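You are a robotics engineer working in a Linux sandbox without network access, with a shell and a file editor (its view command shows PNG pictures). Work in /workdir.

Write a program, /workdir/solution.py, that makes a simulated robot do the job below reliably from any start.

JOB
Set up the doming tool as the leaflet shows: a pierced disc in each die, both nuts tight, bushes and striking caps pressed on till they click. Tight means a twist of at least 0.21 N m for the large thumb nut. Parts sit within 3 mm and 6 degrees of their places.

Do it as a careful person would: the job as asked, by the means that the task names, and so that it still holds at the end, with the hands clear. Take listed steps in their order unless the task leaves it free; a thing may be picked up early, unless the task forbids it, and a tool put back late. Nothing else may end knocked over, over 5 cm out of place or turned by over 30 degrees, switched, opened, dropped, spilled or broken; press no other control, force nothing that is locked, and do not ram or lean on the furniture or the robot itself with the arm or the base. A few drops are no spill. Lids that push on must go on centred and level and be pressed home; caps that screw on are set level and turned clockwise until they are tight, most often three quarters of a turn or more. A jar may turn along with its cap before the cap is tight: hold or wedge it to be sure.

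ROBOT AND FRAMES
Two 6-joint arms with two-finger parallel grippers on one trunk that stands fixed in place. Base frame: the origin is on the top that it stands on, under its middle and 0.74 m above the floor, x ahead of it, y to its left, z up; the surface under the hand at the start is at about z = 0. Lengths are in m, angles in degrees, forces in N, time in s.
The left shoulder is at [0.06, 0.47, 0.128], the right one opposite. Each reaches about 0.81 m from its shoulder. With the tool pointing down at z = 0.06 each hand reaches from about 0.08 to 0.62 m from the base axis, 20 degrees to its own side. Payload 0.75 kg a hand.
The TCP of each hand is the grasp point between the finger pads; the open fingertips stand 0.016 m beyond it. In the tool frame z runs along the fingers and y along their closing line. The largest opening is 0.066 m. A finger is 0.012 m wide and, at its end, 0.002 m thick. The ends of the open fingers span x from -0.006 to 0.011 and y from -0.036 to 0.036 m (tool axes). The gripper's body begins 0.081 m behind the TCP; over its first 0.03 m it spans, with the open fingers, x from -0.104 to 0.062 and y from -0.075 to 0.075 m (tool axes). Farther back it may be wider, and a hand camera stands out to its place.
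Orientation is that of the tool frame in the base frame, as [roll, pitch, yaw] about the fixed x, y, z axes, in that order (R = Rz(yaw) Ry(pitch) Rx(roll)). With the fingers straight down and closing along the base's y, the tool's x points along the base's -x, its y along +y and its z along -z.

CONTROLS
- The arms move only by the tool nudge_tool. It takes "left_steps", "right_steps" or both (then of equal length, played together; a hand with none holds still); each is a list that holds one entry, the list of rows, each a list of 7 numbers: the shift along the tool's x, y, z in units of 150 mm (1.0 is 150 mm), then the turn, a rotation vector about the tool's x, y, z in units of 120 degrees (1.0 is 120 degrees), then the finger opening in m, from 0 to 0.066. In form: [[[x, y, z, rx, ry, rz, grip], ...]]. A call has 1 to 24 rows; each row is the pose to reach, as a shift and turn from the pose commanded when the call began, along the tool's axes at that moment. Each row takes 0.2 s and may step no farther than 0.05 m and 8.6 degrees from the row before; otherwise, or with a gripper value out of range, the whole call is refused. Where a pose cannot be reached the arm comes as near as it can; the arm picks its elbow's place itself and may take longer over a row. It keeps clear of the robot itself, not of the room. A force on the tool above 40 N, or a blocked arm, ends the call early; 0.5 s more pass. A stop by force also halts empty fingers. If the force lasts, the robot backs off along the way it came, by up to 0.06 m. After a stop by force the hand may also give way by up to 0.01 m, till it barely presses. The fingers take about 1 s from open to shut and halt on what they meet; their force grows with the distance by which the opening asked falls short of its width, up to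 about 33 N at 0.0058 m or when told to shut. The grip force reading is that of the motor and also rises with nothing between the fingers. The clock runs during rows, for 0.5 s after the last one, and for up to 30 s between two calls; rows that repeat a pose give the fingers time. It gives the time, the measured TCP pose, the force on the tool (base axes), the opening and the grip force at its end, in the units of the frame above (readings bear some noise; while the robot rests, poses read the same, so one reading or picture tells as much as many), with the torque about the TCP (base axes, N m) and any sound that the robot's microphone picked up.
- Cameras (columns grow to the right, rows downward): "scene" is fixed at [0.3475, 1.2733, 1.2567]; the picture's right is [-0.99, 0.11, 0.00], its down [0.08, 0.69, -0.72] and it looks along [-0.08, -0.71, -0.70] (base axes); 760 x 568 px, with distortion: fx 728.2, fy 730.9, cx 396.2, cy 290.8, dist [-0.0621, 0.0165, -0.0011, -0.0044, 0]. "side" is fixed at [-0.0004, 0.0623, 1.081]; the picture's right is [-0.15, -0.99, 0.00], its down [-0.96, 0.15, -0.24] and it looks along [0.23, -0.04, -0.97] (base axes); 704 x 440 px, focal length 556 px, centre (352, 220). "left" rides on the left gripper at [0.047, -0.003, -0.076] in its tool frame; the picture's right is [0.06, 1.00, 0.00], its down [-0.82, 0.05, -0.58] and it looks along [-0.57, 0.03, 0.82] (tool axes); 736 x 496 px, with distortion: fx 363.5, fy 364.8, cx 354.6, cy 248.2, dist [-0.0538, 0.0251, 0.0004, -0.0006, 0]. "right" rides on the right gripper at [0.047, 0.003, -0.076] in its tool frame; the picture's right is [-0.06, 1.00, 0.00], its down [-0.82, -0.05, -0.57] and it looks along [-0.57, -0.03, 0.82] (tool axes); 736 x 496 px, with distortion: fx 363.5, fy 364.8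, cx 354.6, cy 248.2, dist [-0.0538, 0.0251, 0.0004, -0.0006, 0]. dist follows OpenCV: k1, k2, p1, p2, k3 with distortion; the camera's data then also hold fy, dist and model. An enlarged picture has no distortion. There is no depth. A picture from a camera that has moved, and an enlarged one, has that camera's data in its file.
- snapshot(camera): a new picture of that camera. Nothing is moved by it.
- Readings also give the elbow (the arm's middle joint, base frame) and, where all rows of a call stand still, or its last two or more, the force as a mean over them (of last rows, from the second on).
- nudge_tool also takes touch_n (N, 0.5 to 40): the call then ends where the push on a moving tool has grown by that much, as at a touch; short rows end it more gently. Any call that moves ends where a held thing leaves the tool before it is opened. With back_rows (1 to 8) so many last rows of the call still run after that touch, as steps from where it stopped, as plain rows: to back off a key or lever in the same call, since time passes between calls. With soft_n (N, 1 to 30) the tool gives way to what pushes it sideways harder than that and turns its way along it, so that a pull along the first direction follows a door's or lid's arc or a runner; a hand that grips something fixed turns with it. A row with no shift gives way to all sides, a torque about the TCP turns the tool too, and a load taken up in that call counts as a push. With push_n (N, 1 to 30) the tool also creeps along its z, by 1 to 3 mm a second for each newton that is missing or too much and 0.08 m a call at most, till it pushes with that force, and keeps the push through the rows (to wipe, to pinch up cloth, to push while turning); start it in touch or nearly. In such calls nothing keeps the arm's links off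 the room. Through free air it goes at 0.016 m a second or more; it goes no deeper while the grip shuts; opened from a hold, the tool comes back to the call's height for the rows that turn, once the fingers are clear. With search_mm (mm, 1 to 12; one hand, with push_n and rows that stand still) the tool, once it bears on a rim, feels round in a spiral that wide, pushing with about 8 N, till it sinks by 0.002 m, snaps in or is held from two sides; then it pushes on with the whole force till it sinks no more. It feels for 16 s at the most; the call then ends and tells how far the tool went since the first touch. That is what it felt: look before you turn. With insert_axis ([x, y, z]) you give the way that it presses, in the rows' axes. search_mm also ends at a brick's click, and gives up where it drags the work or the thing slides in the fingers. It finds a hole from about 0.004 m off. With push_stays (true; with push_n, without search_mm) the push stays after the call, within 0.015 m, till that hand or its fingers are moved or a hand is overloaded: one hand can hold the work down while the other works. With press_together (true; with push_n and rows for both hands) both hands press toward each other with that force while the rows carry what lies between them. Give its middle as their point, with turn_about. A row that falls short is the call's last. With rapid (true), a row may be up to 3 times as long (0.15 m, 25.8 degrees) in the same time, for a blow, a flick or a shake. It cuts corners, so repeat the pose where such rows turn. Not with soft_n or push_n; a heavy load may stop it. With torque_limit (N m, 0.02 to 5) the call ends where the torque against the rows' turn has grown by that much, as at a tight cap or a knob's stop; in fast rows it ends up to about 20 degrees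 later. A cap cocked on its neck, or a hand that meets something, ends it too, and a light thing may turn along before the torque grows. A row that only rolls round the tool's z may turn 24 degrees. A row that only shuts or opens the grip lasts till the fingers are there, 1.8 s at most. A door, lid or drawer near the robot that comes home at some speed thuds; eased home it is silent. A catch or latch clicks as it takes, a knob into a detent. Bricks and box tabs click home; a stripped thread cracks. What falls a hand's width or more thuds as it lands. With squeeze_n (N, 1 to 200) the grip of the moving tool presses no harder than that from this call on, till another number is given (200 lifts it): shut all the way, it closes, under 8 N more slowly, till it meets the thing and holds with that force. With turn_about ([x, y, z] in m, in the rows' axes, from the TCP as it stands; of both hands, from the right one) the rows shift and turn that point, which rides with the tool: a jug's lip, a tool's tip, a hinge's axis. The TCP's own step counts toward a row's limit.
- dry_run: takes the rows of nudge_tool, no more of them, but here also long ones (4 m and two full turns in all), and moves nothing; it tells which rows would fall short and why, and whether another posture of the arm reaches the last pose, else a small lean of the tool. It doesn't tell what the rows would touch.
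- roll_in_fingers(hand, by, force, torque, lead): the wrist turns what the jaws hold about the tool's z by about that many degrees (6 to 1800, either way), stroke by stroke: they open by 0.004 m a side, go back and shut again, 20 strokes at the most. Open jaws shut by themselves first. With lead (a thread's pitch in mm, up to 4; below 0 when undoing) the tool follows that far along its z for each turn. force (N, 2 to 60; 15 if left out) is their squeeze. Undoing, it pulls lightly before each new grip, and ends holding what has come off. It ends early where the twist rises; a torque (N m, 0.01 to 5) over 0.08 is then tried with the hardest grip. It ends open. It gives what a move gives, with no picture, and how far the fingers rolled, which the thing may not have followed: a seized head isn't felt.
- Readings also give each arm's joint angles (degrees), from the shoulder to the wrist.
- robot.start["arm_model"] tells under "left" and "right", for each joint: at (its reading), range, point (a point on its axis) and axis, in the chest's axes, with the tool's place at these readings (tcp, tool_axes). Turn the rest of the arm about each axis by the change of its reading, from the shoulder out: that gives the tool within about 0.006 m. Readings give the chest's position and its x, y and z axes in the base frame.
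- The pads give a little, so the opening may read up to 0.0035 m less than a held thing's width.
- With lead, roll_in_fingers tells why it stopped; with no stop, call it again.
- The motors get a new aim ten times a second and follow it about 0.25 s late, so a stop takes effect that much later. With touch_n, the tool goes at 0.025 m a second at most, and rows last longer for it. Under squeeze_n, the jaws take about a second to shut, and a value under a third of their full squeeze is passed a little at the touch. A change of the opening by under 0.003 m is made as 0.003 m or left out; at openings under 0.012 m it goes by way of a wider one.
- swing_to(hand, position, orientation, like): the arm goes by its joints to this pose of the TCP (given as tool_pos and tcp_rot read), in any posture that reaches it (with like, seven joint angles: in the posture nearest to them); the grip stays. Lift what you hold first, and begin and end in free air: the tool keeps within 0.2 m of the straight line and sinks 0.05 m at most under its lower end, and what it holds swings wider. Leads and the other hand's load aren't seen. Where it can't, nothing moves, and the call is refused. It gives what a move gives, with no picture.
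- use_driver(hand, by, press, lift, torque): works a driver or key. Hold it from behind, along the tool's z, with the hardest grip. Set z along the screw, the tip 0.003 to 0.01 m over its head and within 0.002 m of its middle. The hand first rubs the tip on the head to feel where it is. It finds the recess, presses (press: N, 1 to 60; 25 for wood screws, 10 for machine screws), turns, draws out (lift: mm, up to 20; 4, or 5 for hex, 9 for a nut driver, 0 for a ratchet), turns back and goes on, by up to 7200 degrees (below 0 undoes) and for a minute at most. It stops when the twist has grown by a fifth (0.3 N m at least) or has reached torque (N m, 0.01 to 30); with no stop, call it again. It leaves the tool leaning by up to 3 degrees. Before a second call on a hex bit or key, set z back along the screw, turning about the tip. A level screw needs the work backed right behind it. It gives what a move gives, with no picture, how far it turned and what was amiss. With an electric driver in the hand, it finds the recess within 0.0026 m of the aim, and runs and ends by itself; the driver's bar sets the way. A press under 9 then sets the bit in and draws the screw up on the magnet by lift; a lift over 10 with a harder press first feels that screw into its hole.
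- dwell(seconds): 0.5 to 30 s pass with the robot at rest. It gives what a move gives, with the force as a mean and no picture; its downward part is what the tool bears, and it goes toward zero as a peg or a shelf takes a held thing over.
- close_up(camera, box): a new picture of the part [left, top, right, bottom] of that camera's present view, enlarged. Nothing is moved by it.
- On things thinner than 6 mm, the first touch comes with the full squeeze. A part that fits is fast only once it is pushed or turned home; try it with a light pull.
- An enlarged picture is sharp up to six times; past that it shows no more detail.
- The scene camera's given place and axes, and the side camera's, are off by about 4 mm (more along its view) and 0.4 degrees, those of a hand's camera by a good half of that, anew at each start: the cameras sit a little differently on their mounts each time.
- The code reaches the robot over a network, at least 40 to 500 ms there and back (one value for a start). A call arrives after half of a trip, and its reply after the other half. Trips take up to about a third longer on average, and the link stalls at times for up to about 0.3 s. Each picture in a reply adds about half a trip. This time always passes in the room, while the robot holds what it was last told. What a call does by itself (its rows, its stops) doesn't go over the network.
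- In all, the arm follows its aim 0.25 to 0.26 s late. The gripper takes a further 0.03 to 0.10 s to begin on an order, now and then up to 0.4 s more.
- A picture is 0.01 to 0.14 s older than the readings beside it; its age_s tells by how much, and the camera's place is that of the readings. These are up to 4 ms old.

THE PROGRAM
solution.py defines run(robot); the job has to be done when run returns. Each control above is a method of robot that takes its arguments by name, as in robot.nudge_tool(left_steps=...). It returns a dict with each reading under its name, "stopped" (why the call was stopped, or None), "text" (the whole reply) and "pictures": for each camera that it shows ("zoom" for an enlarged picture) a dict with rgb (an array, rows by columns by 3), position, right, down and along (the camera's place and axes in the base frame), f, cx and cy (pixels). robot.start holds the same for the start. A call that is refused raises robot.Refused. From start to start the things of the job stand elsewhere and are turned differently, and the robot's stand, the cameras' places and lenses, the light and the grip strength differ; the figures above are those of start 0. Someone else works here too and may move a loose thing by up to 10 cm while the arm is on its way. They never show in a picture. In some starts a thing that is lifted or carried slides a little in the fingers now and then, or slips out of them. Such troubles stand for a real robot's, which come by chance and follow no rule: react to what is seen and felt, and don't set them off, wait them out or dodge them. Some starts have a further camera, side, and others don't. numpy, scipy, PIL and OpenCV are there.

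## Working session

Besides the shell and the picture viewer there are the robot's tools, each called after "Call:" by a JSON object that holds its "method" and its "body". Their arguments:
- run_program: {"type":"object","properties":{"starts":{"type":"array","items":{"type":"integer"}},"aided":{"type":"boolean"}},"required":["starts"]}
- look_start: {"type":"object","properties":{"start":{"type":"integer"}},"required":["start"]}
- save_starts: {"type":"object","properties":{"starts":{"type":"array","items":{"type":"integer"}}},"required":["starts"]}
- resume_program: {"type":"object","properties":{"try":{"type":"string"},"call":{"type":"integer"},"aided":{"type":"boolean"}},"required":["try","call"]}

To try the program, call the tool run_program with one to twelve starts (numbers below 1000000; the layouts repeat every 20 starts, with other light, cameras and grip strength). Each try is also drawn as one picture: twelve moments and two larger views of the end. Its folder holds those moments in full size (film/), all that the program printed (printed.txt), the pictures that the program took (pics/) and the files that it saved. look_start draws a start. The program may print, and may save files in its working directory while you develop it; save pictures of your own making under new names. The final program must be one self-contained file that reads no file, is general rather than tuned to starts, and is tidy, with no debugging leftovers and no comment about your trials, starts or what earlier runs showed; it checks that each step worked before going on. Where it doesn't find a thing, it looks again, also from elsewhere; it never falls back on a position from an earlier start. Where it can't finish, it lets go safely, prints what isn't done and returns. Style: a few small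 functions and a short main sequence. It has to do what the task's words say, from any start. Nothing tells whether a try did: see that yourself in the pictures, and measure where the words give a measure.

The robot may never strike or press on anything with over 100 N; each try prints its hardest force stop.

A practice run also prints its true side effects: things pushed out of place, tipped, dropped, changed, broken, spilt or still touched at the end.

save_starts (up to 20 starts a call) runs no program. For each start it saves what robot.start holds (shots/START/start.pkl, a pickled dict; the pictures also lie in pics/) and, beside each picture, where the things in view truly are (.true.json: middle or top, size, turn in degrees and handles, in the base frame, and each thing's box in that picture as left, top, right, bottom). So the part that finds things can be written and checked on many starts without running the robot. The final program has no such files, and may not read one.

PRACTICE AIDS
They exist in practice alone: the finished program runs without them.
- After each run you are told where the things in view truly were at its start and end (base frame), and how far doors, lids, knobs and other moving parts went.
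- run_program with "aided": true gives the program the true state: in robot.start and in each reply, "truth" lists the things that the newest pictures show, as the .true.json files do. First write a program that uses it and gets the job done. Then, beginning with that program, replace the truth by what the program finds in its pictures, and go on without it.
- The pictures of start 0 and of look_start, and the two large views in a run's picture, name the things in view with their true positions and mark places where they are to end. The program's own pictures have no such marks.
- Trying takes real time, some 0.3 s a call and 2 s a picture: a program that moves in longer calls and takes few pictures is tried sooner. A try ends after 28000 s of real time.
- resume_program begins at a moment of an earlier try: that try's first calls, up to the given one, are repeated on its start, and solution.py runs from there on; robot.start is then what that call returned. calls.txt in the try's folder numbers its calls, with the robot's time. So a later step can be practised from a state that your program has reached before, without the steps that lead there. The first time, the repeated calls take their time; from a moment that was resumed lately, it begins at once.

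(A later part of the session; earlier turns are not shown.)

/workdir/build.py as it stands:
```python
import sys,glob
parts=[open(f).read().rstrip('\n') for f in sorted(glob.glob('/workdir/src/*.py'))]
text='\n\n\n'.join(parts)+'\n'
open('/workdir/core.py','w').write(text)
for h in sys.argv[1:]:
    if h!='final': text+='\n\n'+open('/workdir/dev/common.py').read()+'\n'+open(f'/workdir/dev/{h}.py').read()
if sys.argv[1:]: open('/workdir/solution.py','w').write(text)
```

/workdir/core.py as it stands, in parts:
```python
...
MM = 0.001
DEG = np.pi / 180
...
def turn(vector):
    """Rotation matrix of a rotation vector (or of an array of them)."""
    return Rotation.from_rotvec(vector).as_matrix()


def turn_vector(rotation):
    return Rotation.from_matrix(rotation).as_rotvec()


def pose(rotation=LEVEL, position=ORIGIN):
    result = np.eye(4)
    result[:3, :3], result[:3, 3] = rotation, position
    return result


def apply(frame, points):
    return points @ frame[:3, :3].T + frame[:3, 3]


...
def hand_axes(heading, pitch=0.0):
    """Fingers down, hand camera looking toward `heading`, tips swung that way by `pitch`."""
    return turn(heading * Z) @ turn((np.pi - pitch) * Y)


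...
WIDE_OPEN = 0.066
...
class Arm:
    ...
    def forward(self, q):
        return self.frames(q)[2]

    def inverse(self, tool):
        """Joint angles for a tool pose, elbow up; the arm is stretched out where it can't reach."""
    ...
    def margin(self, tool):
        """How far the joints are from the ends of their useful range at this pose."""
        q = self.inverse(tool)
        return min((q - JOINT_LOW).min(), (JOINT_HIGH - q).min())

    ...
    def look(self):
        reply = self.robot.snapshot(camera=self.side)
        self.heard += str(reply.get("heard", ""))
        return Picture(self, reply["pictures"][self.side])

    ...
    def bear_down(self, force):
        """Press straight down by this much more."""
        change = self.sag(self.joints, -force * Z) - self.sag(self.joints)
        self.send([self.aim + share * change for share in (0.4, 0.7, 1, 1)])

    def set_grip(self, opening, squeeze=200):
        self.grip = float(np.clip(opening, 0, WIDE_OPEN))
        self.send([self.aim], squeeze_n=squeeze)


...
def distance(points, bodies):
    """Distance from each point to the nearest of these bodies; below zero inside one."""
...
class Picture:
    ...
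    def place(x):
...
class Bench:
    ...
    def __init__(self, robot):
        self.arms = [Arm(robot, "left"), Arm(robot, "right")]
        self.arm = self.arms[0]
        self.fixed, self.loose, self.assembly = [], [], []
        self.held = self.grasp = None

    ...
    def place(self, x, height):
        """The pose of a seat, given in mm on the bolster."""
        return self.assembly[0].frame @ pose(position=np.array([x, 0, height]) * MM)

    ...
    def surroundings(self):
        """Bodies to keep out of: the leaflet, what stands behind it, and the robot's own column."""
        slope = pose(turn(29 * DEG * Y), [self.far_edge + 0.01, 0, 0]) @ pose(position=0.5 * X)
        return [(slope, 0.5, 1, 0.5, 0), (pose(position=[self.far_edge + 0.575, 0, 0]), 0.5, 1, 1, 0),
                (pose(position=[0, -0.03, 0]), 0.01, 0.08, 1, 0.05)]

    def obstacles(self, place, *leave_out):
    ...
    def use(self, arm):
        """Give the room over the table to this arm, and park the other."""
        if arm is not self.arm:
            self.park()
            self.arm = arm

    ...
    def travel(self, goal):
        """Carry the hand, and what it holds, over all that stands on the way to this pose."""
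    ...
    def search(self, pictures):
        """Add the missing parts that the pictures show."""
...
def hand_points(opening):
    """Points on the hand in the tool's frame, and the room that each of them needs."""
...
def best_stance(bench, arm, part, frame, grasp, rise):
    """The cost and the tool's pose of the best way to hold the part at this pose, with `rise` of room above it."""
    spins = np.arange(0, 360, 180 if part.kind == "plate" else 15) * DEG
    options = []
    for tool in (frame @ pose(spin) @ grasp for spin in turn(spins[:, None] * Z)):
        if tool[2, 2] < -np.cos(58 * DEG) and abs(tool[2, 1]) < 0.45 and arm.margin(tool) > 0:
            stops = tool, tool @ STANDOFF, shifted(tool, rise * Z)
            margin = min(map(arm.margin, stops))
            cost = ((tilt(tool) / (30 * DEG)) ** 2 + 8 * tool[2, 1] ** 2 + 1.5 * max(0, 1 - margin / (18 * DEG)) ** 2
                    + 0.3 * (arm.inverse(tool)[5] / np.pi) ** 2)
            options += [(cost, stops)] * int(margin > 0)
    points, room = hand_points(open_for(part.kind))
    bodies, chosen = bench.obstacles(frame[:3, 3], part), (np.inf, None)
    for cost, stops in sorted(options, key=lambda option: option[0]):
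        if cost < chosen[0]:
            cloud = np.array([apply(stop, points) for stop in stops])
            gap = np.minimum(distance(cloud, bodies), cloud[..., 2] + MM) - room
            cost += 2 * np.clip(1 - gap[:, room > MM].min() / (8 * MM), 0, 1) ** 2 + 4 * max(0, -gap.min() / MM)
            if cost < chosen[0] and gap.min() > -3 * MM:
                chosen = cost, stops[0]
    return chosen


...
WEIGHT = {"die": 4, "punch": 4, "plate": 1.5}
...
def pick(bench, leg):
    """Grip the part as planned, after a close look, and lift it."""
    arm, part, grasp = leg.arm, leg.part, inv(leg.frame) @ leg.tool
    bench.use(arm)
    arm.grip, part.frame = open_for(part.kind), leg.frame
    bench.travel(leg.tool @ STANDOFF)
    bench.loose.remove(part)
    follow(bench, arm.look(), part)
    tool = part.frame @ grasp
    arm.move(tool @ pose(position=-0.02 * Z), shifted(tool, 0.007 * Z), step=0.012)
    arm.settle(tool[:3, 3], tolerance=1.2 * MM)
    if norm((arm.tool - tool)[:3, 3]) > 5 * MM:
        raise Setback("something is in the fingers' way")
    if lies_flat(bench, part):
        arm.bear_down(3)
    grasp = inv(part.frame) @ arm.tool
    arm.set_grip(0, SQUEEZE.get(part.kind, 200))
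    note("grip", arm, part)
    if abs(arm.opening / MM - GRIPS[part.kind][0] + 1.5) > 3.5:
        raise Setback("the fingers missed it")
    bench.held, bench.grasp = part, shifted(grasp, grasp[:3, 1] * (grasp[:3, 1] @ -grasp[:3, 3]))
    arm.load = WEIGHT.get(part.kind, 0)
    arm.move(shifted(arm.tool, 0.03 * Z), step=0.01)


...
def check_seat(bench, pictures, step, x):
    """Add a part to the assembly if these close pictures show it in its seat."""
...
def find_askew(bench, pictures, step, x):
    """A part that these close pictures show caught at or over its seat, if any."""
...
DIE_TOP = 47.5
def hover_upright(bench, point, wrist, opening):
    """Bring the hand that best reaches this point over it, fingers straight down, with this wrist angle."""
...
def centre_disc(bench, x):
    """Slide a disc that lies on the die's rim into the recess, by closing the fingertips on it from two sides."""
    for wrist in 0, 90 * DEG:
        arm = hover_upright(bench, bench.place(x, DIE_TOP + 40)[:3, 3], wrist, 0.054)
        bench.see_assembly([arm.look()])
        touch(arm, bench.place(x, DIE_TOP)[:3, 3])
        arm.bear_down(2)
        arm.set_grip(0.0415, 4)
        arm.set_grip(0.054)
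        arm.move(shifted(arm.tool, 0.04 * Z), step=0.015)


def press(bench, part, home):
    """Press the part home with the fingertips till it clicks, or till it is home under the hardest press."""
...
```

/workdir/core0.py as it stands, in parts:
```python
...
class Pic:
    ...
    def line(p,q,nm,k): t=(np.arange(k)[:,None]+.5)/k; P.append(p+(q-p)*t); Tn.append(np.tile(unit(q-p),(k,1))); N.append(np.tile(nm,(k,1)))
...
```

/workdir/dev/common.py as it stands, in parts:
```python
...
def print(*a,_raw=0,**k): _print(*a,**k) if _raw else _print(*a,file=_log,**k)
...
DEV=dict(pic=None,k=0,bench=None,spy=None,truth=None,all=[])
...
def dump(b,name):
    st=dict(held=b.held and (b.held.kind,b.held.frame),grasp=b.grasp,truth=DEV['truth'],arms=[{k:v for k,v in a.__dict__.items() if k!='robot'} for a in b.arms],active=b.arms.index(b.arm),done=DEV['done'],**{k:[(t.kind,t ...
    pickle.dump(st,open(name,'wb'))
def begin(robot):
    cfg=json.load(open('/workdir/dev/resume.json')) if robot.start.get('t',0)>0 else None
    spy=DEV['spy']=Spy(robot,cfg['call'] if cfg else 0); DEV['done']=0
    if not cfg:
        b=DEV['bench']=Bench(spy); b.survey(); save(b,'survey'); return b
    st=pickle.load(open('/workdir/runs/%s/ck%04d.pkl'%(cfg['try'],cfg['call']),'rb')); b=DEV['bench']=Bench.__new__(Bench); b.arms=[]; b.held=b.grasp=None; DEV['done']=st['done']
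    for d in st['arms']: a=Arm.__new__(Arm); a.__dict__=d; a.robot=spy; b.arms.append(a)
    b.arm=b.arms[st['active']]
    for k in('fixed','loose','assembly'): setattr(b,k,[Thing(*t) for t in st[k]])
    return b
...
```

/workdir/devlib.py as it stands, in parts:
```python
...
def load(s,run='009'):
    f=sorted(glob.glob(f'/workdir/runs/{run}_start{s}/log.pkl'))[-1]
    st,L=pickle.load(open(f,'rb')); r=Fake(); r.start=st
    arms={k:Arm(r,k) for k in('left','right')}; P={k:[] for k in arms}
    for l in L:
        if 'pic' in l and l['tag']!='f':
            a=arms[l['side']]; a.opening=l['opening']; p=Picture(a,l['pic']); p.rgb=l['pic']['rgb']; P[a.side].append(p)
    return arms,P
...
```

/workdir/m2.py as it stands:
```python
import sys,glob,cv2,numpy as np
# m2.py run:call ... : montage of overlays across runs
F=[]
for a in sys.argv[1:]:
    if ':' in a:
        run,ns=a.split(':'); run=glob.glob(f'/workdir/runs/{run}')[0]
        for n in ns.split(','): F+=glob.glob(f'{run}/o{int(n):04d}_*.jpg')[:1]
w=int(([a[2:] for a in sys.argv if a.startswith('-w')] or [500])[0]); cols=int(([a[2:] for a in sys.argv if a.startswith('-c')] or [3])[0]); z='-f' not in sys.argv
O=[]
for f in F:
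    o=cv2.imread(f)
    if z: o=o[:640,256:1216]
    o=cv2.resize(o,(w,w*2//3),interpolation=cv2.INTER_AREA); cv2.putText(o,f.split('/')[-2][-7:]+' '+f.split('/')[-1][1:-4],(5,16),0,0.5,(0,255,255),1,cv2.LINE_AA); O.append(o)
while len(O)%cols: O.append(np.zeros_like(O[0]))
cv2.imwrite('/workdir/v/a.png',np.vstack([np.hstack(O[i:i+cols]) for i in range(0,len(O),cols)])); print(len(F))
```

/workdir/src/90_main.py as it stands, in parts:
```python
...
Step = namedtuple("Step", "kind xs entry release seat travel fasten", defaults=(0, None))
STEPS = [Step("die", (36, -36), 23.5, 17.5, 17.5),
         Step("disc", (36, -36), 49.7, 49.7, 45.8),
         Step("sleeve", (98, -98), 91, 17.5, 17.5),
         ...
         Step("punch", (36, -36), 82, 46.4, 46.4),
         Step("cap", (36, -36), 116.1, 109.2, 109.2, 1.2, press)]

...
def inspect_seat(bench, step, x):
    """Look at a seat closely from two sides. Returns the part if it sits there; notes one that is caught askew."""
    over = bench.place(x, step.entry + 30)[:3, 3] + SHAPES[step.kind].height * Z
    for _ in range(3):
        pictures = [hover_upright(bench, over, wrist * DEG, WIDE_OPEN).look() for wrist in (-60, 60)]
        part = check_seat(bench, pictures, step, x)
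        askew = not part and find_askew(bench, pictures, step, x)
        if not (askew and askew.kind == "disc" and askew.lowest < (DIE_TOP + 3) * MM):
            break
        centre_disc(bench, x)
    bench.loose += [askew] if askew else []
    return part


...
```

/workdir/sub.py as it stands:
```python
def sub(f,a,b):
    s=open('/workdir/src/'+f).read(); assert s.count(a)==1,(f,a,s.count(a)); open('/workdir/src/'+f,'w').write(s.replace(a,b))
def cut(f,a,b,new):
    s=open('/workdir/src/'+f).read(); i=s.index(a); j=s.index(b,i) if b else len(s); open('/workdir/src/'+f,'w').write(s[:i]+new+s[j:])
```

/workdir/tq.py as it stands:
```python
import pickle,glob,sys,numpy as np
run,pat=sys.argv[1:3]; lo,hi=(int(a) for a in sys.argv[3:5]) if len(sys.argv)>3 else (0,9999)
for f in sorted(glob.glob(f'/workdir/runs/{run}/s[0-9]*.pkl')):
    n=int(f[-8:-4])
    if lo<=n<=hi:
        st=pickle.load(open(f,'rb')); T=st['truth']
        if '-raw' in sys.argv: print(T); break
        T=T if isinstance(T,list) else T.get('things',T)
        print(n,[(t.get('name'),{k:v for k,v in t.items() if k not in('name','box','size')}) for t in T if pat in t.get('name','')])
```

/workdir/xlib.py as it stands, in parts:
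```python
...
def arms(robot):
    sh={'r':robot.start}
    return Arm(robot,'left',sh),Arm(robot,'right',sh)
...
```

View /workdir/v/a.png

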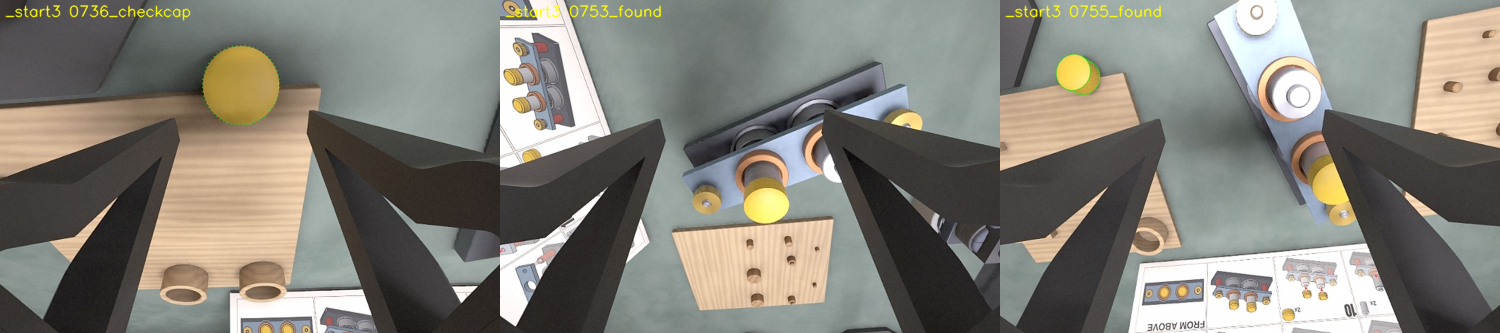

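View /workdir/start0/pics/000_side.png

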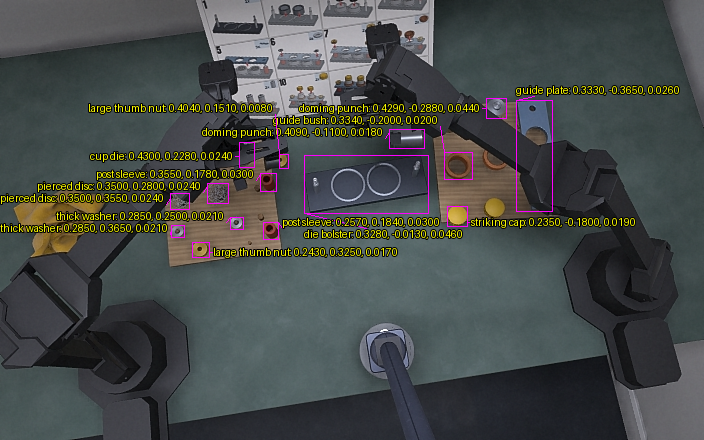

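```bash
cd /workdir && cat > dev/e9.py <<'E'
def run(robot):
    b=begin(robot); arm=b.arms[1]; r=DEV['spy'].r
    b.arm=arm
    arm.grip=0.052
    b.travel(pose(hand_axes(0),[0.25,-0.35,0.15]))
    back=inv(arm.forward(arm.aim))
    def ask(tool):
        s=back@tool
        rep=r.dry_run(right_steps=[[np.r_[s[:3,3]/0.15,turn_vector(s[:3,:3])/(120*DEG),0.052].tolist()]])
        return rep['text']
    print(ask(pose(hand_axes(np.pi*0+3*DEG,-5*DEG),[0.168,-0.353,0.032])))
    print(ask(pose(hand_axes(3*DEG,-5*DEG),[0.25,-0.353,0.032])))
    import time; t0=time.time(); rng=np.random.default_rng(0); out=[]
    for i in range(500):
        p=np.array([rng.uniform(0.08,0.28),rng.uniform(-0.6,-0.05),rng.uniform(0.01,0.12)])
        tool=pose(hand_axes(rng.uniform(-np.pi,np.pi),rng.uniform(-40,40)*DEG),p)
        if arm.margin(tool)<-3*DEG: continue
        out.append((tool,arm.inverse(tool),ask(tool)))
        if time.time()-t0>400: break
    pickle.dump(out,open('dry.pkl','wb')); print(len(out),time.time()-t0)
E
echo '{"try":"032_start3","call":733}' > dev/resume.json; python3 build.py e9
```

```text
(no output)
```

Call:
{"method": "resume_program", "body": {"try": "032_start3", "call": 733}}

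```text
start 3: the program ran to its end; ended at 1180 s after 472 calls; force stops 0; side effects: none; picture: runs/033_start3/film.png
truly, at the start (base frame, m): die bolster middle [0.239, -0.123, 0.046], turned -161.0 degrees; guide plate middle [0.295, -0.505, 0.026], turned 0.0 degrees; cup die middle [0.379, 0.201, 0.024], turned -10.0 degrees; pierced disc middle [0.297, 0.206, 0.024], turned -90.0 degrees; post sleeve middle [0.336, -0.016, 0.011], turned -179.0 degrees; thick washer middle [0.232, 0.215, 0.021], turned -90.0 degrees; doming punch middle [0.383, -0.335, 0.044], turned -90.0 degrees; cup die middle [0.381, 0.111, 0.024], turned 150.0 degrees; pierced disc middle [0.297, 0.131, 0.024], turned -90.0 degrees; post sleeve middle [0.179, 0.025, 0.03], turned 170.0 degrees; thick washer middle [0.233, 0.1, 0.021], turned -90.0 degrees; doming punch middle [0.383, -0.42, 0.044], turned -90.0 degrees; large thumb nut middle [0.19, 0.175, 0.017], turned -90.0 degrees; guide bush middle [0.25, -0.291, 0.018], turned 51.0 degrees; striking cap middle [0.164, -0.345, 0.017], turned -147.0 degrees; large thumb nut middle [0.185, 0.132, 0.017], turned 95.0 degrees
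truly, at the end (base frame, m): die bolster middle [0.239, -0.124, 0.046], turned -161.0 degrees; guide plate middle [0.239, -0.124, 0.065], turned 19.0 degrees; cup die middle [0.204, -0.135, 0.033], turned -66.0 degrees; pierced disc middle [0.205, -0.135, 0.046], turned -84.0 degrees; post sleeve middle [0.146, -0.156, 0.039], turned -100.0 degrees; thick washer middle [0.146, -0.155, 0.072], turned -106.0 degrees; doming punch middle [0.272, -0.112, 0.082], turned -87.0 degrees; cup die middle [0.272, -0.112, 0.033], turned 155.0 degrees; pierced disc middle [0.272, -0.112, 0.046], turned -115.0 degrees; post sleeve middle [0.331, -0.093, 0.039], turned 144.0 degrees; thick washer middle [0.331, -0.092, 0.072], turned -114.0 degrees; doming punch middle [0.205, -0.135, 0.082], turned -86.0 degrees; large thumb nut middle [0.146, -0.155, 0.081], turned 47.0 degrees; guide bush middle [0.205, -0.135, 0.071], turned 27.0 degrees; striking cap middle [0.162, -0.345, 0.017], turned -147.0 degrees; large thumb nut middle [0.331, -0.092, 0.081], turned 47.0 degrees
```

```bash
cd /workdir && cat runs/033_start3/log.txt | cut -c1-700; python3 - <<'E'
import pickle,re,collections
o=pickle.load(open('/workdir/runs/033_start3/dry.pkl','rb'))
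c=collections.Counter(re.sub(r'-?[\d.]+','#',t)[:260] for _,_,t in o)
for k,v in c.most_common(12): print(v,k)
E
```

```text
right hand would fall short: row 1 (row 1: the arm would meet the robot's body; short by 0.012 m and 0.0 degrees; no clear posture reaches the last pose from here; it does with the tool turned by [-15.0, -1.0, 1.0] degrees about the base axes)
every row is in reach
468 83.33996677398682
295 every row is in reach
83 right hand would fall short: row # (row #: the arm would meet the robot's body; short by # m and # degrees; no clear posture reaches the last pose from here)
44 right hand would fall short: row # (row #: joint # at its end (# is at the shoulder); short by # m and # degrees; another posture of the arm reaches the last pose)
42 right hand would fall short: row # (row #: the arm would meet the robot's body; short by # m and # degrees; no clear posture reaches the last pose from here; it does with the tool turned by [#, #, #] degrees about the base axes)
3 right hand would fall short: row # (row #: the arm would meet the robot's body; short by # m and # degrees; another posture of the arm reaches the last pose)
1 right hand would fall short: row # (row #: the arm can't take that pose from this posture; short by # m and # degrees; no clear posture reaches the last pose from here; it does with the tool turned by [#, #, #] degrees about the base axes)
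```

```bash
cd /workdir && cat > fitbase.py <<'E'
from core import *
import pickle,re
from scipy.optimize import differential_evolution
o=pickle.load(open('/workdir/runs/033_start3/dry.pkl','rb'))
o=[x for x in o if 'at its end' not in x[2]]
bad=np.array(["body" in t for _,_,t in o]); short=np.array([float(re.search(r'short by ([\d.]+)',t).group(1)) if 'short by' in t else 0 for _,_,t in o])
pts,room=hand_points(0.052)
C=np.array([apply(t,pts) for t,_,_ in o]); sh=np.array([0.06,-0.47,0])
def gap(p):
    r1,h1,r2,h2=p
    B=[(pose(position=sh),0,0,h1,r1),(pose(position=sh),0,0,h2,r2),(pose(position=[0,-0.03,0]),0.01,0.08,1,0.05)]
    return (distance(C,B)-room).min(1)
def loss(p):
    g=gap(p); return (np.where(bad,np.clip(g/0.004+1,0,3),np.clip(1-g/0.004,0,3)*0.5)).sum()
r=differential_evolution(loss,[(0.07,0.17),(0.01,0.12),(0.04,0.14),(0.1,0.4)],seed=1,maxiter=30,popsize=10,tol=1e-3)
print(r.x,r.fun); g=gap(r.x)
print('missed',[(round(g[i]*1e3),short[i],np.round(o[i][0][:3,3],2).tolist(),np.round(o[i][1]/DEG).tolist()) for i in np.where(bad&(g>0))[0]])
print('false',np.round(np.sort(g[~bad&(g<0)])*1e3))
E
python3 fitbase.py
```

```text
[0.11458585 0.08550434 0.05050693 0.12283118] 82.20087593988646
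missed [(2, np.float64(0.018), [0.2, -0.54, 0.08], [-30.0, -31.0, 149.0, 3.0, 64.0, -125.0]), (17, np.float64(0.078), [0.08, -0.58, 0.12], [-29.0, -33.0, 149.0, -25.0, 90.0, -40.0])]
false [-66. -66. -66. -66. -65. -64. -63. -58. -52. -51. -51. -49. -44. -42.
 -41. -40. -35. -31. -30. -28. -27. -26. -25. -24. -22. -22. -22. -20.
 -19. -19. -18. -16. -16. -16. -13. -13. -12. -12. -12.  -9.  -8.  -7.
  -7.  -6.  -5.  -5.  -5.  -4.  -4.  -3.  -3.  -1.  -1.  -1.  -0.]
```

```bash
cd /workdir && cat >> fitbase.py <<'E'
import matplotlib; matplotlib.use('Agg'); import matplotlib.pyplot as plt
P=np.array([t[:3,3] for t,_,_ in o]); Q=np.array([q for _,q,_ in o])/DEG
fig,ax=plt.subplots(1,3,figsize=(15,5))
col=np.where(bad,'r','g')
ax[0].scatter(P[:,1],P[:,0],c=col,s=12); ax[0].set_aspect('equal')
ax[1].scatter(norm(P[:,:2]-sh[:2],axis=1),P[:,2],c=col,s=12)
ax[2].scatter(g*1e3,short*1e3,c=col,s=12); ax[2].set_xlim(-100,60)
plt.tight_layout(); plt.savefig('v/a.png',dpi=80)
for i in np.where(~bad&(g<-0.02))[0][:12]: print(round(g[i]*1e3),np.round(P[i],3),np.round(Q[i]),o[i][2][:50])
E
python3 fitbase.py | tail -12
```

```text
[0.11458585 0.08550434 0.05050693 0.12283118] 82.20087593988646
missed [(2, np.float64(0.018), [0.2, -0.54, 0.08], [-30.0, -31.0, 149.0, 3.0, 64.0, -125.0]), (17, np.float64(0.078), [0.08, -0.58, 0.12], [-29.0, -33.0, 149.0, -25.0, 90.0, -40.0])]
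false [-66. -66. -66. -66. -65. -64. -63. -58. -52. -51. -51. -49. -44. -42.
 -41. -40. -35. -31. -30. -28. -27. -26. -25. -24. -22. -22. -22. -20.
 -19. -19. -18. -16. -16. -16. -13. -13. -12. -12. -12.  -9.  -8.  -7.
  -7.  -6.  -5.  -5.  -5.  -4.  -4.  -3.  -3.  -1.  -1.  -1.  -0.]Traceback (most recent call last):
  File "/workdir/fitbase.py", line 19, in <module>
    import matplotlib; matplotlib.use('Agg'); import matplotlib.pyplot as plt
    ^^^^^^^^^^^^^^^^^
ModuleNotFoundError: No module named 'matplotlib'
```

```bash
cd /workdir && python3 - <<'E'
from core import *
import pickle,re
o=pickle.load(open('/workdir/runs/033_start3/dry.pkl','rb'))
o=[x for x in o if 'at its end' not in x[2]]
bad=np.array(["body" in t for _,_,t in o]); short=np.array([float(re.search(r'short by ([\d.]+)',t).group(1)) if 'short by' in t else 0 for _,_,t in o])
P=np.array([t[:3,3] for t,_,_ in o]); sh=np.array([0.06,-0.47,0])
im=np.full((560,1500,3),255,np.uint8)
for p,b,s in zip(P,bad,short):
    c=(0,0,255) if b else (0,160,0)
    cv2.circle(im,(int(-p[1]*1300),int(520-p[0]*1300)),3+int(s*40),c,1 if b else -1)
    cv2.circle(im,(int(800+norm(p[:2]-sh[:2])*1500),int(520-p[2]*4000)),3+int(s*40),c,1 if b else -1)
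cv2.circle(im,(int(.47*1300),int(520-.06*1300)),130,(0,0,0))
for r in (0.1,0.15,0.2,0.25): cv2.line(im,(int(800+r*1500),0),(int(800+r*1500),560),(200,200,200))
cv2.imwrite('v/a.png',im)
E
```

```text
(no output)
```

View /workdir/v/a.png

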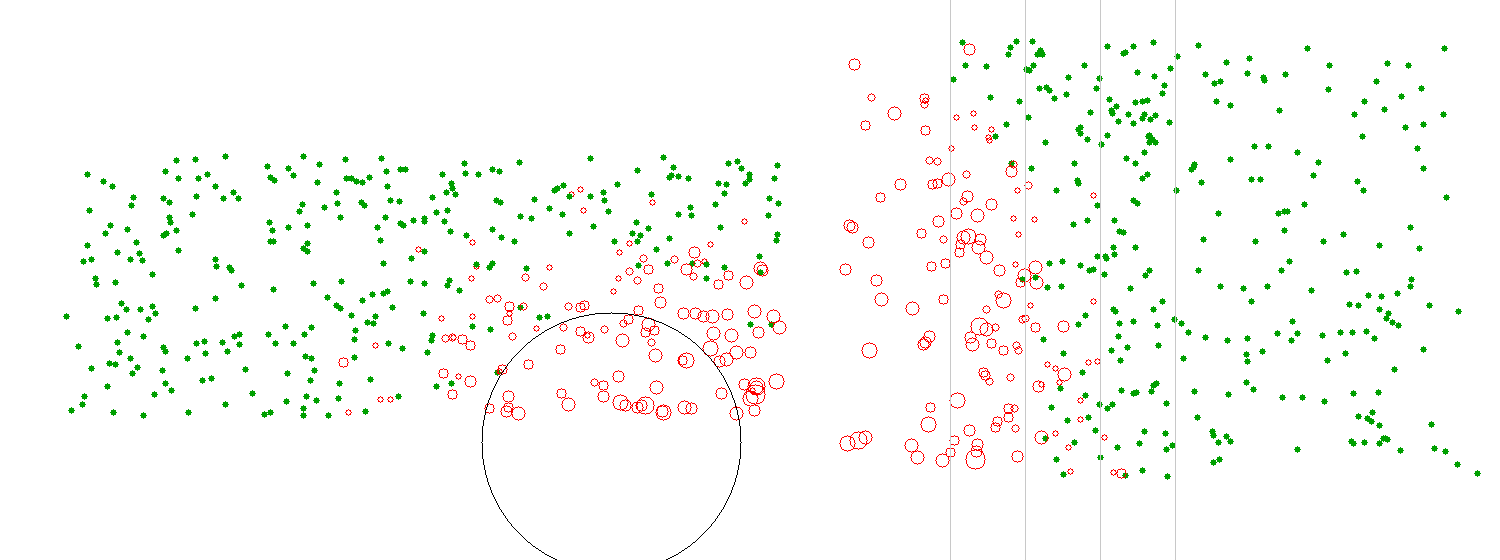

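```bash
cd /workdir && sed -i '/^import matplotlib/,$d' fitbase.py && sed -i 's/,(pose(position=\[0,-0.03,0\]),0.01,0.08,1,0.05)\]/]/' fitbase.py && python3 fitbase.py && cat >> fitbase.py <<'E'
for p in ([0.1,0.03,0.08,0.16],[0.105,0.04,0.085,0.15],[0.11,0.05,0.09,0.15],[0.11,0.09,0.07,0.16],[0.1,0.16,0.07,0.16]):
    g=gap(p); print(p,'missed',[(round(g[i]*1e3),float(short[i])) for i in np.where(bad&(g>0))[0]],'false',np.round(np.sort(g[~bad&(g<0)])*1e3))
E
python3 fitbase.py | tail -5
```

```text
[0.11420939 0.08551136 0.05049901 0.12283118] 14.261259677846594
missed [(3, np.float64(0.018), [0.2, -0.54, 0.08], [-30.0, -31.0, 149.0, 3.0, 64.0, -125.0]), (17, np.float64(0.078), [0.08, -0.58, 0.12], [-29.0, -33.0, 149.0, -25.0, 90.0, -40.0])]
false [-8. -6. -5. -4. -4. -2. -1.]
[0.11, 0.09, 0.07, 0.16] missed [(3, 0.018)] false [-40. -22. -18. -18. -14. -12.  -8.  -7.  -6.  -5.  -4.  -2.  -1.  -1.
  -0.]
[0.1, 0.16, 0.07, 0.16] missed [] false [-45. -44. -40. -35. -34. -33. -27. -27. -24. -23. -19. -19. -18. -18.
 -16. -14. -12. -11. -11. -10. -10. -10.  -9.  -9.  -5.  -5.  -4.  -2.
  -2.  -2.  -1.  -1.  -1.]
```

```bash
cd /workdir && awk '$1>=76 && $1<=125' runs/032_start2/log.txt | cut -c1-200;  awk '$1>=105 && $1<=116' runs/032_start2/moves.txt | cut -c1-150; python3 tq.py 032_start2 "cup die" 106 116 | cut -c1-200; python3 m2.py 032_start2:106,108,116 -c3 -w500
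```

```text
  76  150s l bolster assembly [0.2 -0.2 -0.2][0.0 -0.0 0.0] 0.73
  76  150s l die seat [-0.0 1.2 0.2][-0.0 0.2 0.0] 1.12
  76  150s l  leg disc [343.7 245.6 24.4] lean 1 tool 10 pitch 10 cost 0.7 
  79  157s l disc check [-0.2 -0.1 -0.0][0.0 0.1 0.0] 2.59
  82  164s l disc grip open 40.5 [5.0 -1.2 10.1]
  87  175s l disc hand [-2.3 -0.5 -1.2][0.0 -0.9 0.0] 1.25 1.26 
  87  175s l bolster assembly [0.5 1.0 -0.1][0.0 -0.0 0.2] 0.60
  89  179s l disc hand [0.3 -0.0 -0.9][-0.0 -0.3 -0.0] 1.81 1.64 
  89  179s l bolster assembly [-0.1 -0.0 0.1][-0.0 -0.0 0.1] 0.56
  91  183s l  lowered  [-0.0 0.1 2.1]-1 [0.1 -0.1 0.3]3 40.1
  95  187s l bolster assembly [0.2 0.2 -0.5][-0.0 -0.0 -0.1] 0.67
  95  187s l disc seat [0.5 1.1 -0.6][-0.6 0.4 -0.0] 2.12
  95  187s l  leg disc [347.9 170.3 24.2] lean 0 tool 20 pitch 20 cost 1.7 
  99  198s l disc check [-0.7 0.1 -0.1][0.1 -0.4 0.0] 2.53
 102  204s l disc grip open 40.1 [6.6 -4.6 11.2]
 106  212s l disc hand [-0.7 -0.2 -0.2][0.0 -0.1 0.0] 2.43 1.85 
 106  212s l bolster assembly [0.4 0.1 -0.2][-0.0 0.0 -0.2] 0.61
 108  216s l disc hand [0.1 0.1 -0.0][-0.1 0.2 -0.0] 2.78 2.15 
 108  216s l bolster assembly [-0.2 0.1 -0.3][-0.0 0.0 -0.0] 0.65
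 112  223s l  lowered  [-0.4 0.3 1.2]-1 [-0.3 -1.6 1.8]4 40.1
 116  227s l bolster assembly [0.2 -0.9 0.4][-0.0 0.0 0.2] 0.61
 116  227s l disc seat [-0.7 -3.2 0.8][-0.1 0.3 -0.0] 2.32
 125  250s r bolster assembly [-0.6 -1.1 -0.1][0.0 -0.0 0.2] 0.55
 125  250s r disc seat [-0.3 -2.7 0.6][-2.7 2.3 -0.0] 2.29
 125  250s r disc seat [0.2 -3.1 1.6][-4.4 5.9 0.4] 1.46
105 5 [0.2531, -0.11, 0.0777] [178.2, -20.1, -109.0] [1.3, -3.3, 3.7] [66.8, 48.1, 0.0, 45.4, 15.4, 73.0, 134.7] 0.0401
107 3 [0.2525, -0.1083, 0.0646] [177.9, -19.7, -109.2] [2.5, -5.8, 3.8] [66.8, 48.5, 0.0, 47.2, 15.5, 71.5, 133.9] 0.0401
109 2 [0.2516, -0.1082, 0.0627] [177.7, -19.7, -109.2] [-1.3, 5.0, 1.4] [66.9, 48.5, 0.0, 47.4, 15.7, 71.4, 133.9] 0.0401
110 2 [0.2511, -0.1082, 0.0621] [177.7, -19.6, -109.2] [-6.8, 16.7, -1.1] [66.9, 48.6, 0.0, 47.4, 15.7, 71.4, 133.9] 0.0401
111 2 [0.2515, -0.1089, 0.0619] [177.7, -19.7, -109.2] [-6.8, 18.7, -1.2] [66.9, 48.7, 0.0, 47.2, 15.7, 71.4, 133.9] 0.0401
112 2 [0.2516, -0.1107, 0.0624] [178.0, -20.1, -109.4] [-3.6, 8.6, 4.2] [66.9, 48.8, 0.0, 47.2, 15.8, 70.9, 133.7] 0.0401
113 2 [0.2513, -0.1125, 0.0619] [178.4, -20.5, -109.4] [-5.9, 16.0, -0.2] [67.0, 48.8, 0.0, 47.3, 15.8, 70.2, 133.7] 0.0401
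114 1 [0.2513, -0.1128, 0.0628] [178.4, -20.6, -109.4] [1.1, -4.2, 1.1] [67.0, 48.7, 0.0, 47.3, 15.9, 70.2, 133.7] 0.052
115 5 [0.2569, -0.0984, 0.1071] [178.5, -20.7, -109.6] [1.5, -5.1, -4.2] [65.9, 44.3, 0.0, 47.0, 15.8, 75.0, 133.7] 0.052
106 [('cup die', {'centre': [0.246, -0.12, 0.033], 'yaw': -137.0, 'tilt': 0, 'foot_top_z': [0.018, 0.048]}), ('cup die', {'centre': [0.302, -0.074, 0.033], 'yaw': 111.0, 'tilt': 0, 'foot_top_z': [0.01
108 [('cup die', {'centre': [0.246, -0.12, 0.033], 'yaw': -137.0, 'tilt': 0, 'foot_top_z': [0.018, 0.048]}), ('cup die', {'centre': [0.302, -0.074, 0.033], 'yaw': 111.0, 'tilt': 0, 'foot_top_z': [0.01
116 [('cup die', {'centre': [0.247, -0.12, 0.033], 'yaw': -139.0, 'tilt': 0, 'foot_top_z': [0.018, 0.048]}), ('cup die', {'centre': [0.302, -0.074, 0.033], 'yaw': 111.0, 'tilt': 0, 'foot_top_z': [0.01
3
```

```bash
cd /workdir && python3 tq.py 032_start2 cap 760 945 | cut -c1-220; grep -E "leg cap" runs/032_start2/log.txt; grep -h -B3 -A3 "HEARD" runs/030_start{0,5,2}/log.txt | grep -E "HEARD|cap seat|lowered" | cut -c1-130 | tail -24
```

```text
769 [('striking cap', {'centre': [0.259, -0.27, 0.019], 'yaw': -95.0, 'tilt': 0, 'foot_top_z': [0.009, 0.028]})]
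772 [('striking cap', {'centre': [0.259, -0.27, 0.019], 'yaw': -95.0, 'tilt': 0, 'foot_top_z': [0.009, 0.028]})]
782 [('striking cap', {'centre': [0.259, -0.27, 0.019], 'yaw': -95.0, 'tilt': 0, 'foot_top_z': [0.009, 0.028]})]
791 [('striking cap', {'centre': [0.247, -0.12, 0.14], 'yaw': -55.0, 'tilt': 0, 'foot_top_z': [0.131, 0.15]})]
793 [('striking cap', {'centre': [0.246, -0.12, 0.133], 'yaw': -55.0, 'tilt': 1, 'foot_top_z': [0.123, 0.143]})]
804 [('striking cap', {'centre': [0.247, -0.12, 0.12], 'yaw': -54.0, 'tilt': 0, 'foot_top_z': [0.11, 0.129]})]
807 [('striking cap', {'centre': [0.247, -0.12, 0.12], 'yaw': -54.0, 'tilt': 0, 'foot_top_z': [0.11, 0.129]})]
 746 1314s r  leg cap [237.8 -367.2 17.0] lean 1 tool 1 pitch 0 cost 0.0 
 779 1357s r  leg cap [257.1 -271.1 16.7] lean 2 tool 2 pitch 0 cost 0.0 
   HEARD 599 snap
   HEARD 634 snap
   HEARD 783 snap
   HEARD 815 snap
   HEARD 515 snap
   HEARD 549 snap
 615  952s r  lowered  [-0.3 -0.1 7.2]3 [-0.3 -1.3 3.5]2 [-0.5 0.1 0.5]8 36.3
   HEARD 617 snap
 619  955s r cap seat [-0.7 0.5 0.5][0.0 -0.3 -0.0] 1.22
   HEARD 667 snap
   HEARD 703 snap
   HEARD 739 snap
 820 1324s r  lowered  [0.3 0.3 6.9]2 [-1.1 0.1 3.3]2 [-1.0 -0.0 0.5]5 [-0.4 0.6 0.2]8 36.7
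   HEARD 822 snap
 824 1328s r cap seat [0.1 1.0 0.0][1.0 -1.4 0.0] 1.24
   HEARD 865 snap
```

```bash
cd /workdir && cat > dev/e9.py <<'E'
def run(robot):
    b=begin(robot)
    for a in b.arms: a.heard=''
    part=b.assembly[-1]; x=round((inv(b.assembly[0].frame)@part.frame)[0,3]/MM)
    def T():
        b.arm.look(); print([(t['name'],t['centre'],t['foot_top_z']) for t in DEV['truth'] if 'cap' in t['name']])
    T()
    try: press(b,part,b.place(x,108))
    except Setback as e: print(e)
    T()
E
echo '{"try":"032_start13","call":714}' > dev/resume.json; python3 build.py e9
```

```text
(no output)
```

Call:
{"method": "resume_program", "body": {"try": "032_start13", "call": 714, "aided": true}}

```text
start 13: the program ran to its end; ended at 1352 s after 16 calls; force stops 0; side effects: none; picture: runs/034_start13/film.png
truly, at the start (base frame, m): die bolster middle [0.319, -0.143, 0.046], turned 34.0 degrees; guide plate middle [0.351, -0.506, 0.026], turned 1.0 degrees; cup die middle [0.415, 0.157, 0.024], turned 174.0 degrees; pierced disc middle [0.35, 0.205, 0.024], turned -90.0 degrees; post sleeve middle [0.42, 0.218, 0.03], turned 131.0 degrees; thick washer middle [0.285, 0.215, 0.021], turned -90.0 degrees; doming punch middle [0.436, -0.335, 0.044], turned -89.0 degrees; cup die middle [0.431, 0.035, 0.024], turned -21.0 degrees; pierced disc middle [0.35, 0.13, 0.024], turned -90.0 degrees; post sleeve middle [0.223, 0.049, 0.03], turned -43.0 degrees; thick washer middle [0.285, 0.1, 0.021], turned -90.0 degrees; doming punch middle [0.437, -0.42, 0.044], turned -89.0 degrees; large thumb nut middle [0.246, 0.153, 0.017], turned 72.0 degrees; guide bush middle [0.348, -0.336, 0.02], turned -89.0 degrees; striking cap middle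 [0.263, -0.338, 0.019], turned -89.0 degrees; large thumb nut middle [0.306, 0.002, 0.008], turned -127.0 degrees
truly, at the end (base frame, m): die bolster middle [0.319, -0.143, 0.046], turned 34.0 degrees; guide plate middle [0.319, -0.143, 0.065], turned 34.0 degrees; cup die middle [0.289, -0.163, 0.033], turned 118.0 degrees; pierced disc middle [0.289, -0.163, 0.046], turned -71.0 degrees; post sleeve middle [0.238, -0.198, 0.039], turned 89.0 degrees; thick washer middle [0.238, -0.198, 0.072], turned -133.0 degrees; doming punch middle [0.349, -0.122, 0.082], turned -100.0 degrees; cup die middle [0.349, -0.122, 0.033], turned -31.0 degrees; pierced disc middle [0.349, -0.122, 0.046], turned -69.0 degrees; post sleeve middle [0.4, -0.088, 0.039], turned -69.0 degrees; thick washer middle [0.4, -0.087, 0.072], turned 175.0 degrees; doming punch middle [0.289, -0.163, 0.082], turned -100.0 degrees; large thumb nut middle [0.238, -0.198, 0.081], turned 26.0 degrees; guide bush middle [0.289, -0.163, 0.071], turned -70.0 degrees; striking cap middle [0.349, -0.123, 0.12], turned -70.0 degrees; large thumb nut middle [0.4, -0.087, 0.081], turned -137.0 degrees
```

```bash
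cd /workdir && cat runs/034_start13/log.txt | cut -c1-200
```

```text
[('striking cap', [0.349, -0.123, 0.12], [0.11, 0.129])]
 718 1334s r cap check [1.0 0.0 0.6][0.4 -1.7 0.1] 1.16
 724 1343s r  press  [1.3 0.7 5.1]18 12.4
 725 1345s r  press  [1.3 0.6 5.1]22 12.4
 726 1346s r  press  [1.3 0.5 4.9]28 12.4
 727 1348s r  press  [0.8 -0.0 4.9]30 12.4
 728 1350s r  press  [1.0 0.3 4.8]34 12.4
it hasn't clicked
[('striking cap', [0.349, -0.123, 0.12], [0.11, 0.129])]
```

```bash
cd /workdir && nproc && free -g | head -2 && cat sub.py && python3 - <<'E'
from sub import *
sub('70_bench','''        """Bodies to keep out of: the leaflet, what stands behind it, and the robot's own column."""
        slope = pose(turn(29 * DEG * Y), [self.far_edge + 0.01, 0, 0]) @ pose(position=0.5 * X)
        return [(slope, 0.5, 1, 0.5, 0), (pose(position=[self.far_edge + 0.575, 0, 0]), 0.5, 1, 1, 0),
                (pose(position=[0, -0.03, 0]), 0.01, 0.08, 1, 0.05)]
''','''        """Bodies to keep out of: the leaflet, what stands behind it, the camera's column and the arms' bases."""
        slope = pose(turn(29 * DEG * Y), [self.far_edge + 0.01, 0, 0]) @ pose(position=0.5 * X)
        return [(slope, 0.5, 1, 0.5, 0), (pose(position=[self.far_edge + 0.575, 0, 0]), 0.5, 1, 1, 0),
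                (pose(position=[0, -0.03, 0]), 0.01, 0.08, 1, 0.05),
                *[(pose(position=arm.shoulder * [1, 1, 0]), 0, 0, 0.09, 0.117) for arm in self.arms]]
''')
sub('70_bench','''        self.fixed, self.loose, self.assembly = [], [], []
''','''        self.fixed, self.loose, self.assembly, self.tried = [], [], [], []
''')
sub('75_plan','''                    + 0.3 * (arm.inverse(tool)[5] / np.pi) ** 2)
''','''                    + 0.3 * (arm.inverse(tool)[5] / np.pi) ** 2
                    + 1.5 * sum(norm((tool - tried) * [1, 1, 1, 25]) < 0.7 for tried in bench.tried))
''')
sub('80_handle','''    bench.use(arm)
    arm.grip, part.frame''','''    bench.use(arm)
    bench.tried.append(leg.tool)
    arm.grip, part.frame''')
sub('80_handle','''    arm.load = WEIGHT.get(part.kind, 0)
''','''    bench.tried, arm.load = [], WEIGHT.get(part.kind, 0)
''')
sub('85_fasten','arm.set_grip(0.0415, 4)','arm.set_grip(0.041)')
sub('85_fasten','''        arm.bear_down(2)
''','')
sub('90_main','Step("disc", (36, -36), 49.7, 49.7, 45.8)','Step("disc", (36, -36), 51.2, 51.2, 45.8)')
sub('90_main','116.1, 109.2, 109.2, 1.2, press','116.1, 111, 109.5, 1.5, press')
cut('90_main','''    for _ in range(3):
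        pictures = [hover''','''    bench.loose += [askew]''','''    for nudges_left in 3, 2, 1, 0:
        pictures = [hover_upright(bench, over, wrist * DEG, WIDE_OPEN).look() for wrist in (-60, 60)]
        part = check_seat(bench, pictures, step, x)
        askew = not part and find_askew(bench, pictures, step, x)
        if not (nudges_left and askew and askew.kind == "disc" and askew.lowest < (DIE_TOP + 3) * MM):
            break
        centre_disc(bench, x)
''')
E
grep -n -A14 "^def inspect_seat" src/90_main.py; sed -i 's/b.held=b.grasp=None; DEV/b.held=b.grasp=None; b.tried=[]; DEV/' dev/common.py; sed -i 's/b.held=b.grasp=None$/b.held=b.grasp=None; b.tried=[]/' rp.py
```

```text
2
               total        used        free      shared  buff/cache   available
Mem:               3           0           3           0           0           3
def sub(f,a,b):
    s=open('/workdir/src/'+f).read(); assert s.count(a)==1,(f,a,s.count(a)); open('/workdir/src/'+f,'w').write(s.replace(a,b))
def cut(f,a,b,new):
    s=open('/workdir/src/'+f).read(); i=s.index(a); j=s.index(b,i) if b else len(s); open('/workdir/src/'+f,'w').write(s[:i]+new+s[j:])
49:def inspect_seat(bench, step, x):
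50-    """Look at a seat closely from two sides. Returns the part if it sits there; notes one that is caught askew."""
51-    over = bench.place(x, step.entry + 30)[:3, 3] + SHAPES[step.kind].height * Z
52-    for _ in range(3):
53-        pictures = [hover_upright(bench, over, wrist * DEG, WIDE_OPEN).look() for wrist in (-60, 60)]
54-        part = check_seat(bench, pictures, step, x)
55-        askew = not part and find_askew(bench, pictures, step, x)
56-        if not (askew and askew.kind == "disc" and askew.lowest < (DIE_TOP + 3) * MM):
57-            break
58-        centre_disc(bench, x)
59-    bench.loose += [askew] if askew else []
60-    return part
61-
62-
63-def free_hand(bench):Traceback (most recent call last):
  File "<stdin>", line 2, in <module>
  File "/workdir/sub.py", line 2, in sub
    s=open('/workdir/src/'+f).read(); assert s.count(a)==1,(f,a,s.count(a)); open('/workdir/src/'+f,'w').write(s.replace(a,b))
      ~~~~^^^^^^^^^^^^^^^^^^^
FileNotFoundError: [Errno 2] No such file or directory: '/workdir/src/70_bench'
```

```bash
cd /workdir && sed -i "s#'/workdir/src/'+f#'/workdir/src/'+f.removesuffix('.py')+'.py'#g" sub.py && python3 - <<'E'
from sub import *
sub('70_bench','''        """Bodies to keep out of: the leaflet, what stands behind it, and the robot's own column."""
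        slope = pose(turn(29 * DEG * Y), [self.far_edge + 0.01, 0, 0]) @ pose(position=0.5 * X)
        return [(slope, 0.5, 1, 0.5, 0), (pose(position=[self.far_edge + 0.575, 0, 0]), 0.5, 1, 1, 0),
                (pose(position=[0, -0.03, 0]), 0.01, 0.08, 1, 0.05)]
''','''        """Bodies to keep out of: the leaflet, what stands behind it, the camera's column and the arms' bases."""
        slope = pose(turn(29 * DEG * Y), [self.far_edge + 0.01, 0, 0]) @ pose(position=0.5 * X)
        return [(slope, 0.5, 1, 0.5, 0), (pose(position=[self.far_edge + 0.575, 0, 0]), 0.5, 1, 1, 0),
                (pose(position=[0, -0.03, 0]), 0.01, 0.08, 1, 0.05),
                *[(pose(position=arm.shoulder * [1, 1, 0]), 0, 0, 0.09, 0.117) for arm in self.arms]]
''')
sub('70_bench','''        self.fixed, self.loose, self.assembly = [], [], []
''','''        self.fixed, self.loose, self.assembly, self.tried = [], [], [], []
''')
sub('75_plan','''                    + 0.3 * (arm.inverse(tool)[5] / np.pi) ** 2)
''','''                    + 0.3 * (arm.inverse(tool)[5] / np.pi) ** 2
                    + 1.5 * sum(norm((tool - tried) * [1, 1, 1, 25]) < 0.7 for tried in bench.tried))
''')
sub('80_handle','''    bench.use(arm)
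    arm.grip, part.frame''','''    bench.use(arm)
    bench.tried.append(leg.tool)
    arm.grip, part.frame''')
sub('80_handle','''    arm.load = WEIGHT.get(part.kind, 0)
''','''    bench.tried, arm.load = [], WEIGHT.get(part.kind, 0)
''')
sub('85_fasten','arm.set_grip(0.0415, 4)','arm.set_grip(0.041)')
sub('85_fasten','''        arm.bear_down(2)
''','')
sub('90_main','Step("disc", (36, -36), 49.7, 49.7, 45.8)','Step("disc", (36, -36), 51.2, 51.2, 45.8)')
sub('90_main','116.1, 109.2, 109.2, 1.2, press','116.1, 111, 109.5, 1.5, press')
cut('90_main','''    for _ in range(3):
        pictures = [hover''','''    bench.loose += [askew]''','''    for nudges_left in 3, 2, 1, 0:
        pictures = [hover_upright(bench, over, wrist * DEG, WIDE_OPEN).look() for wrist in (-60, 60)]
        part = check_seat(bench, pictures, step, x)
        askew = not part and find_askew(bench, pictures, step, x)
        if not (nudges_left and askew and askew.kind == "disc" and askew.lowest < (DIE_TOP + 3) * MM):
            break
        centre_disc(bench, x)
''')
E
cat tp.py; python3 build.py full
```

```text
# planner on the true layouts
from devlib import *
import sys,core
SEATS=[("die",36,17.2,23.5),("disc",36,49.7,49.7),("sleeve",98,17.2,91),("plate",0,58.8,91),("washer",98,68.8,91),("nut",98,72.8,91),("bush",36,59.6,68.8),("punch",36,46.4,81.3),("cap",36,107.7,116.1)]
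def bench_of(s):
    r=Fake(); r.start=pickle.load(open(f'shots/{s}/start.pkl','rb')); b=Bench(r); tr=truth.things(s)
    for t in tr:
        k=KIND[t['name']]; sh=SHAPES[k]; c=np.array(t['centre'])
        if k in('bolster','plate'): f=pose(turn(t['yaw']*DEG*Z),c-sh.middle)
        else: f=with_axis(sh,turn((t['yaw']-90)*DEG*Z)@turn(t['tilt']*DEG*Y)@Z,c); 
        T=Thing(k,f)
        if T.lowest<0: T.frame=shifted(f,-T.lowest*Z)
        (b.assembly if k=='bolster' else b.loose).append(T)
    D=sorted([t for t in b.loose if t.kind=='disc'],key=lambda t:t.middle[1]); P=[t for t in b.loose if t.kind=='plate'][0]
    yaw=np.arctan2(*(D[1].middle-D[0].middle)[[1,0]])-np.pi/2
    L=Thing('left board',pose(turn(yaw*Z),D[0].middle*[1,1,0])@pose(position=-5*MM*X)); R=Thing('right board',shifted(P.frame,-0.021*Z)@pose(position=0.085*Y))
    b.fixed=[L,R]+[Thing(kind,bd.frame@pose(position=np.array([x,y,9])*MM)) for bd in (L,R) for kind,x,y in FIXTURES[bd.kind]]
    for k in 'bush','cap':
        if sum(t.kind==k for t in b.loose)<2:
            o=[t for t in b.loose if t.kind==k][0]; b.loose.append(Thing(k,pose(position=[o.middle[0],o.middle[1]-0.07,0.009])))
    return b
if __name__=='__main__':
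  for s in map(int,sys.argv[1:]):
    b=bench_of(s); line='%d'%s; t0=time.time()
    for st in STEPS:
        line+=' | '+st.kind[:3]
        for x in st.xs:
            seat=b.place(x,st.release)
            for _ in range(4):
                leg=min([plan(b,p,seat,(st.entry-st.release+12)*MM) for p in b.loose if p.kind==st.kind],key=lambda l:l.cost)
                if leg.arm is None: line+=' NONE'; part=[p for p in b.loose if p.kind==st.kind][0]; break
                line+=' %s%.0f/%.0f(%.1f)'%(leg.arm.side[0],tilt(leg.tool)/DEG,tilt(inv(leg.frame)@leg.tool)/DEG,leg.cost)
                part=leg.part; part.frame=leg.goal
                if leg.goal is seat: break
                line+='>' if leg.goal[2,2]>.5 else '_'
            part.frame=b.place(x,st.seat-st.travel); b.loose.remove(part); b.assembly.append(part)
    print(line,'%.0fs'%(time.time()-t0),flush=True)
```

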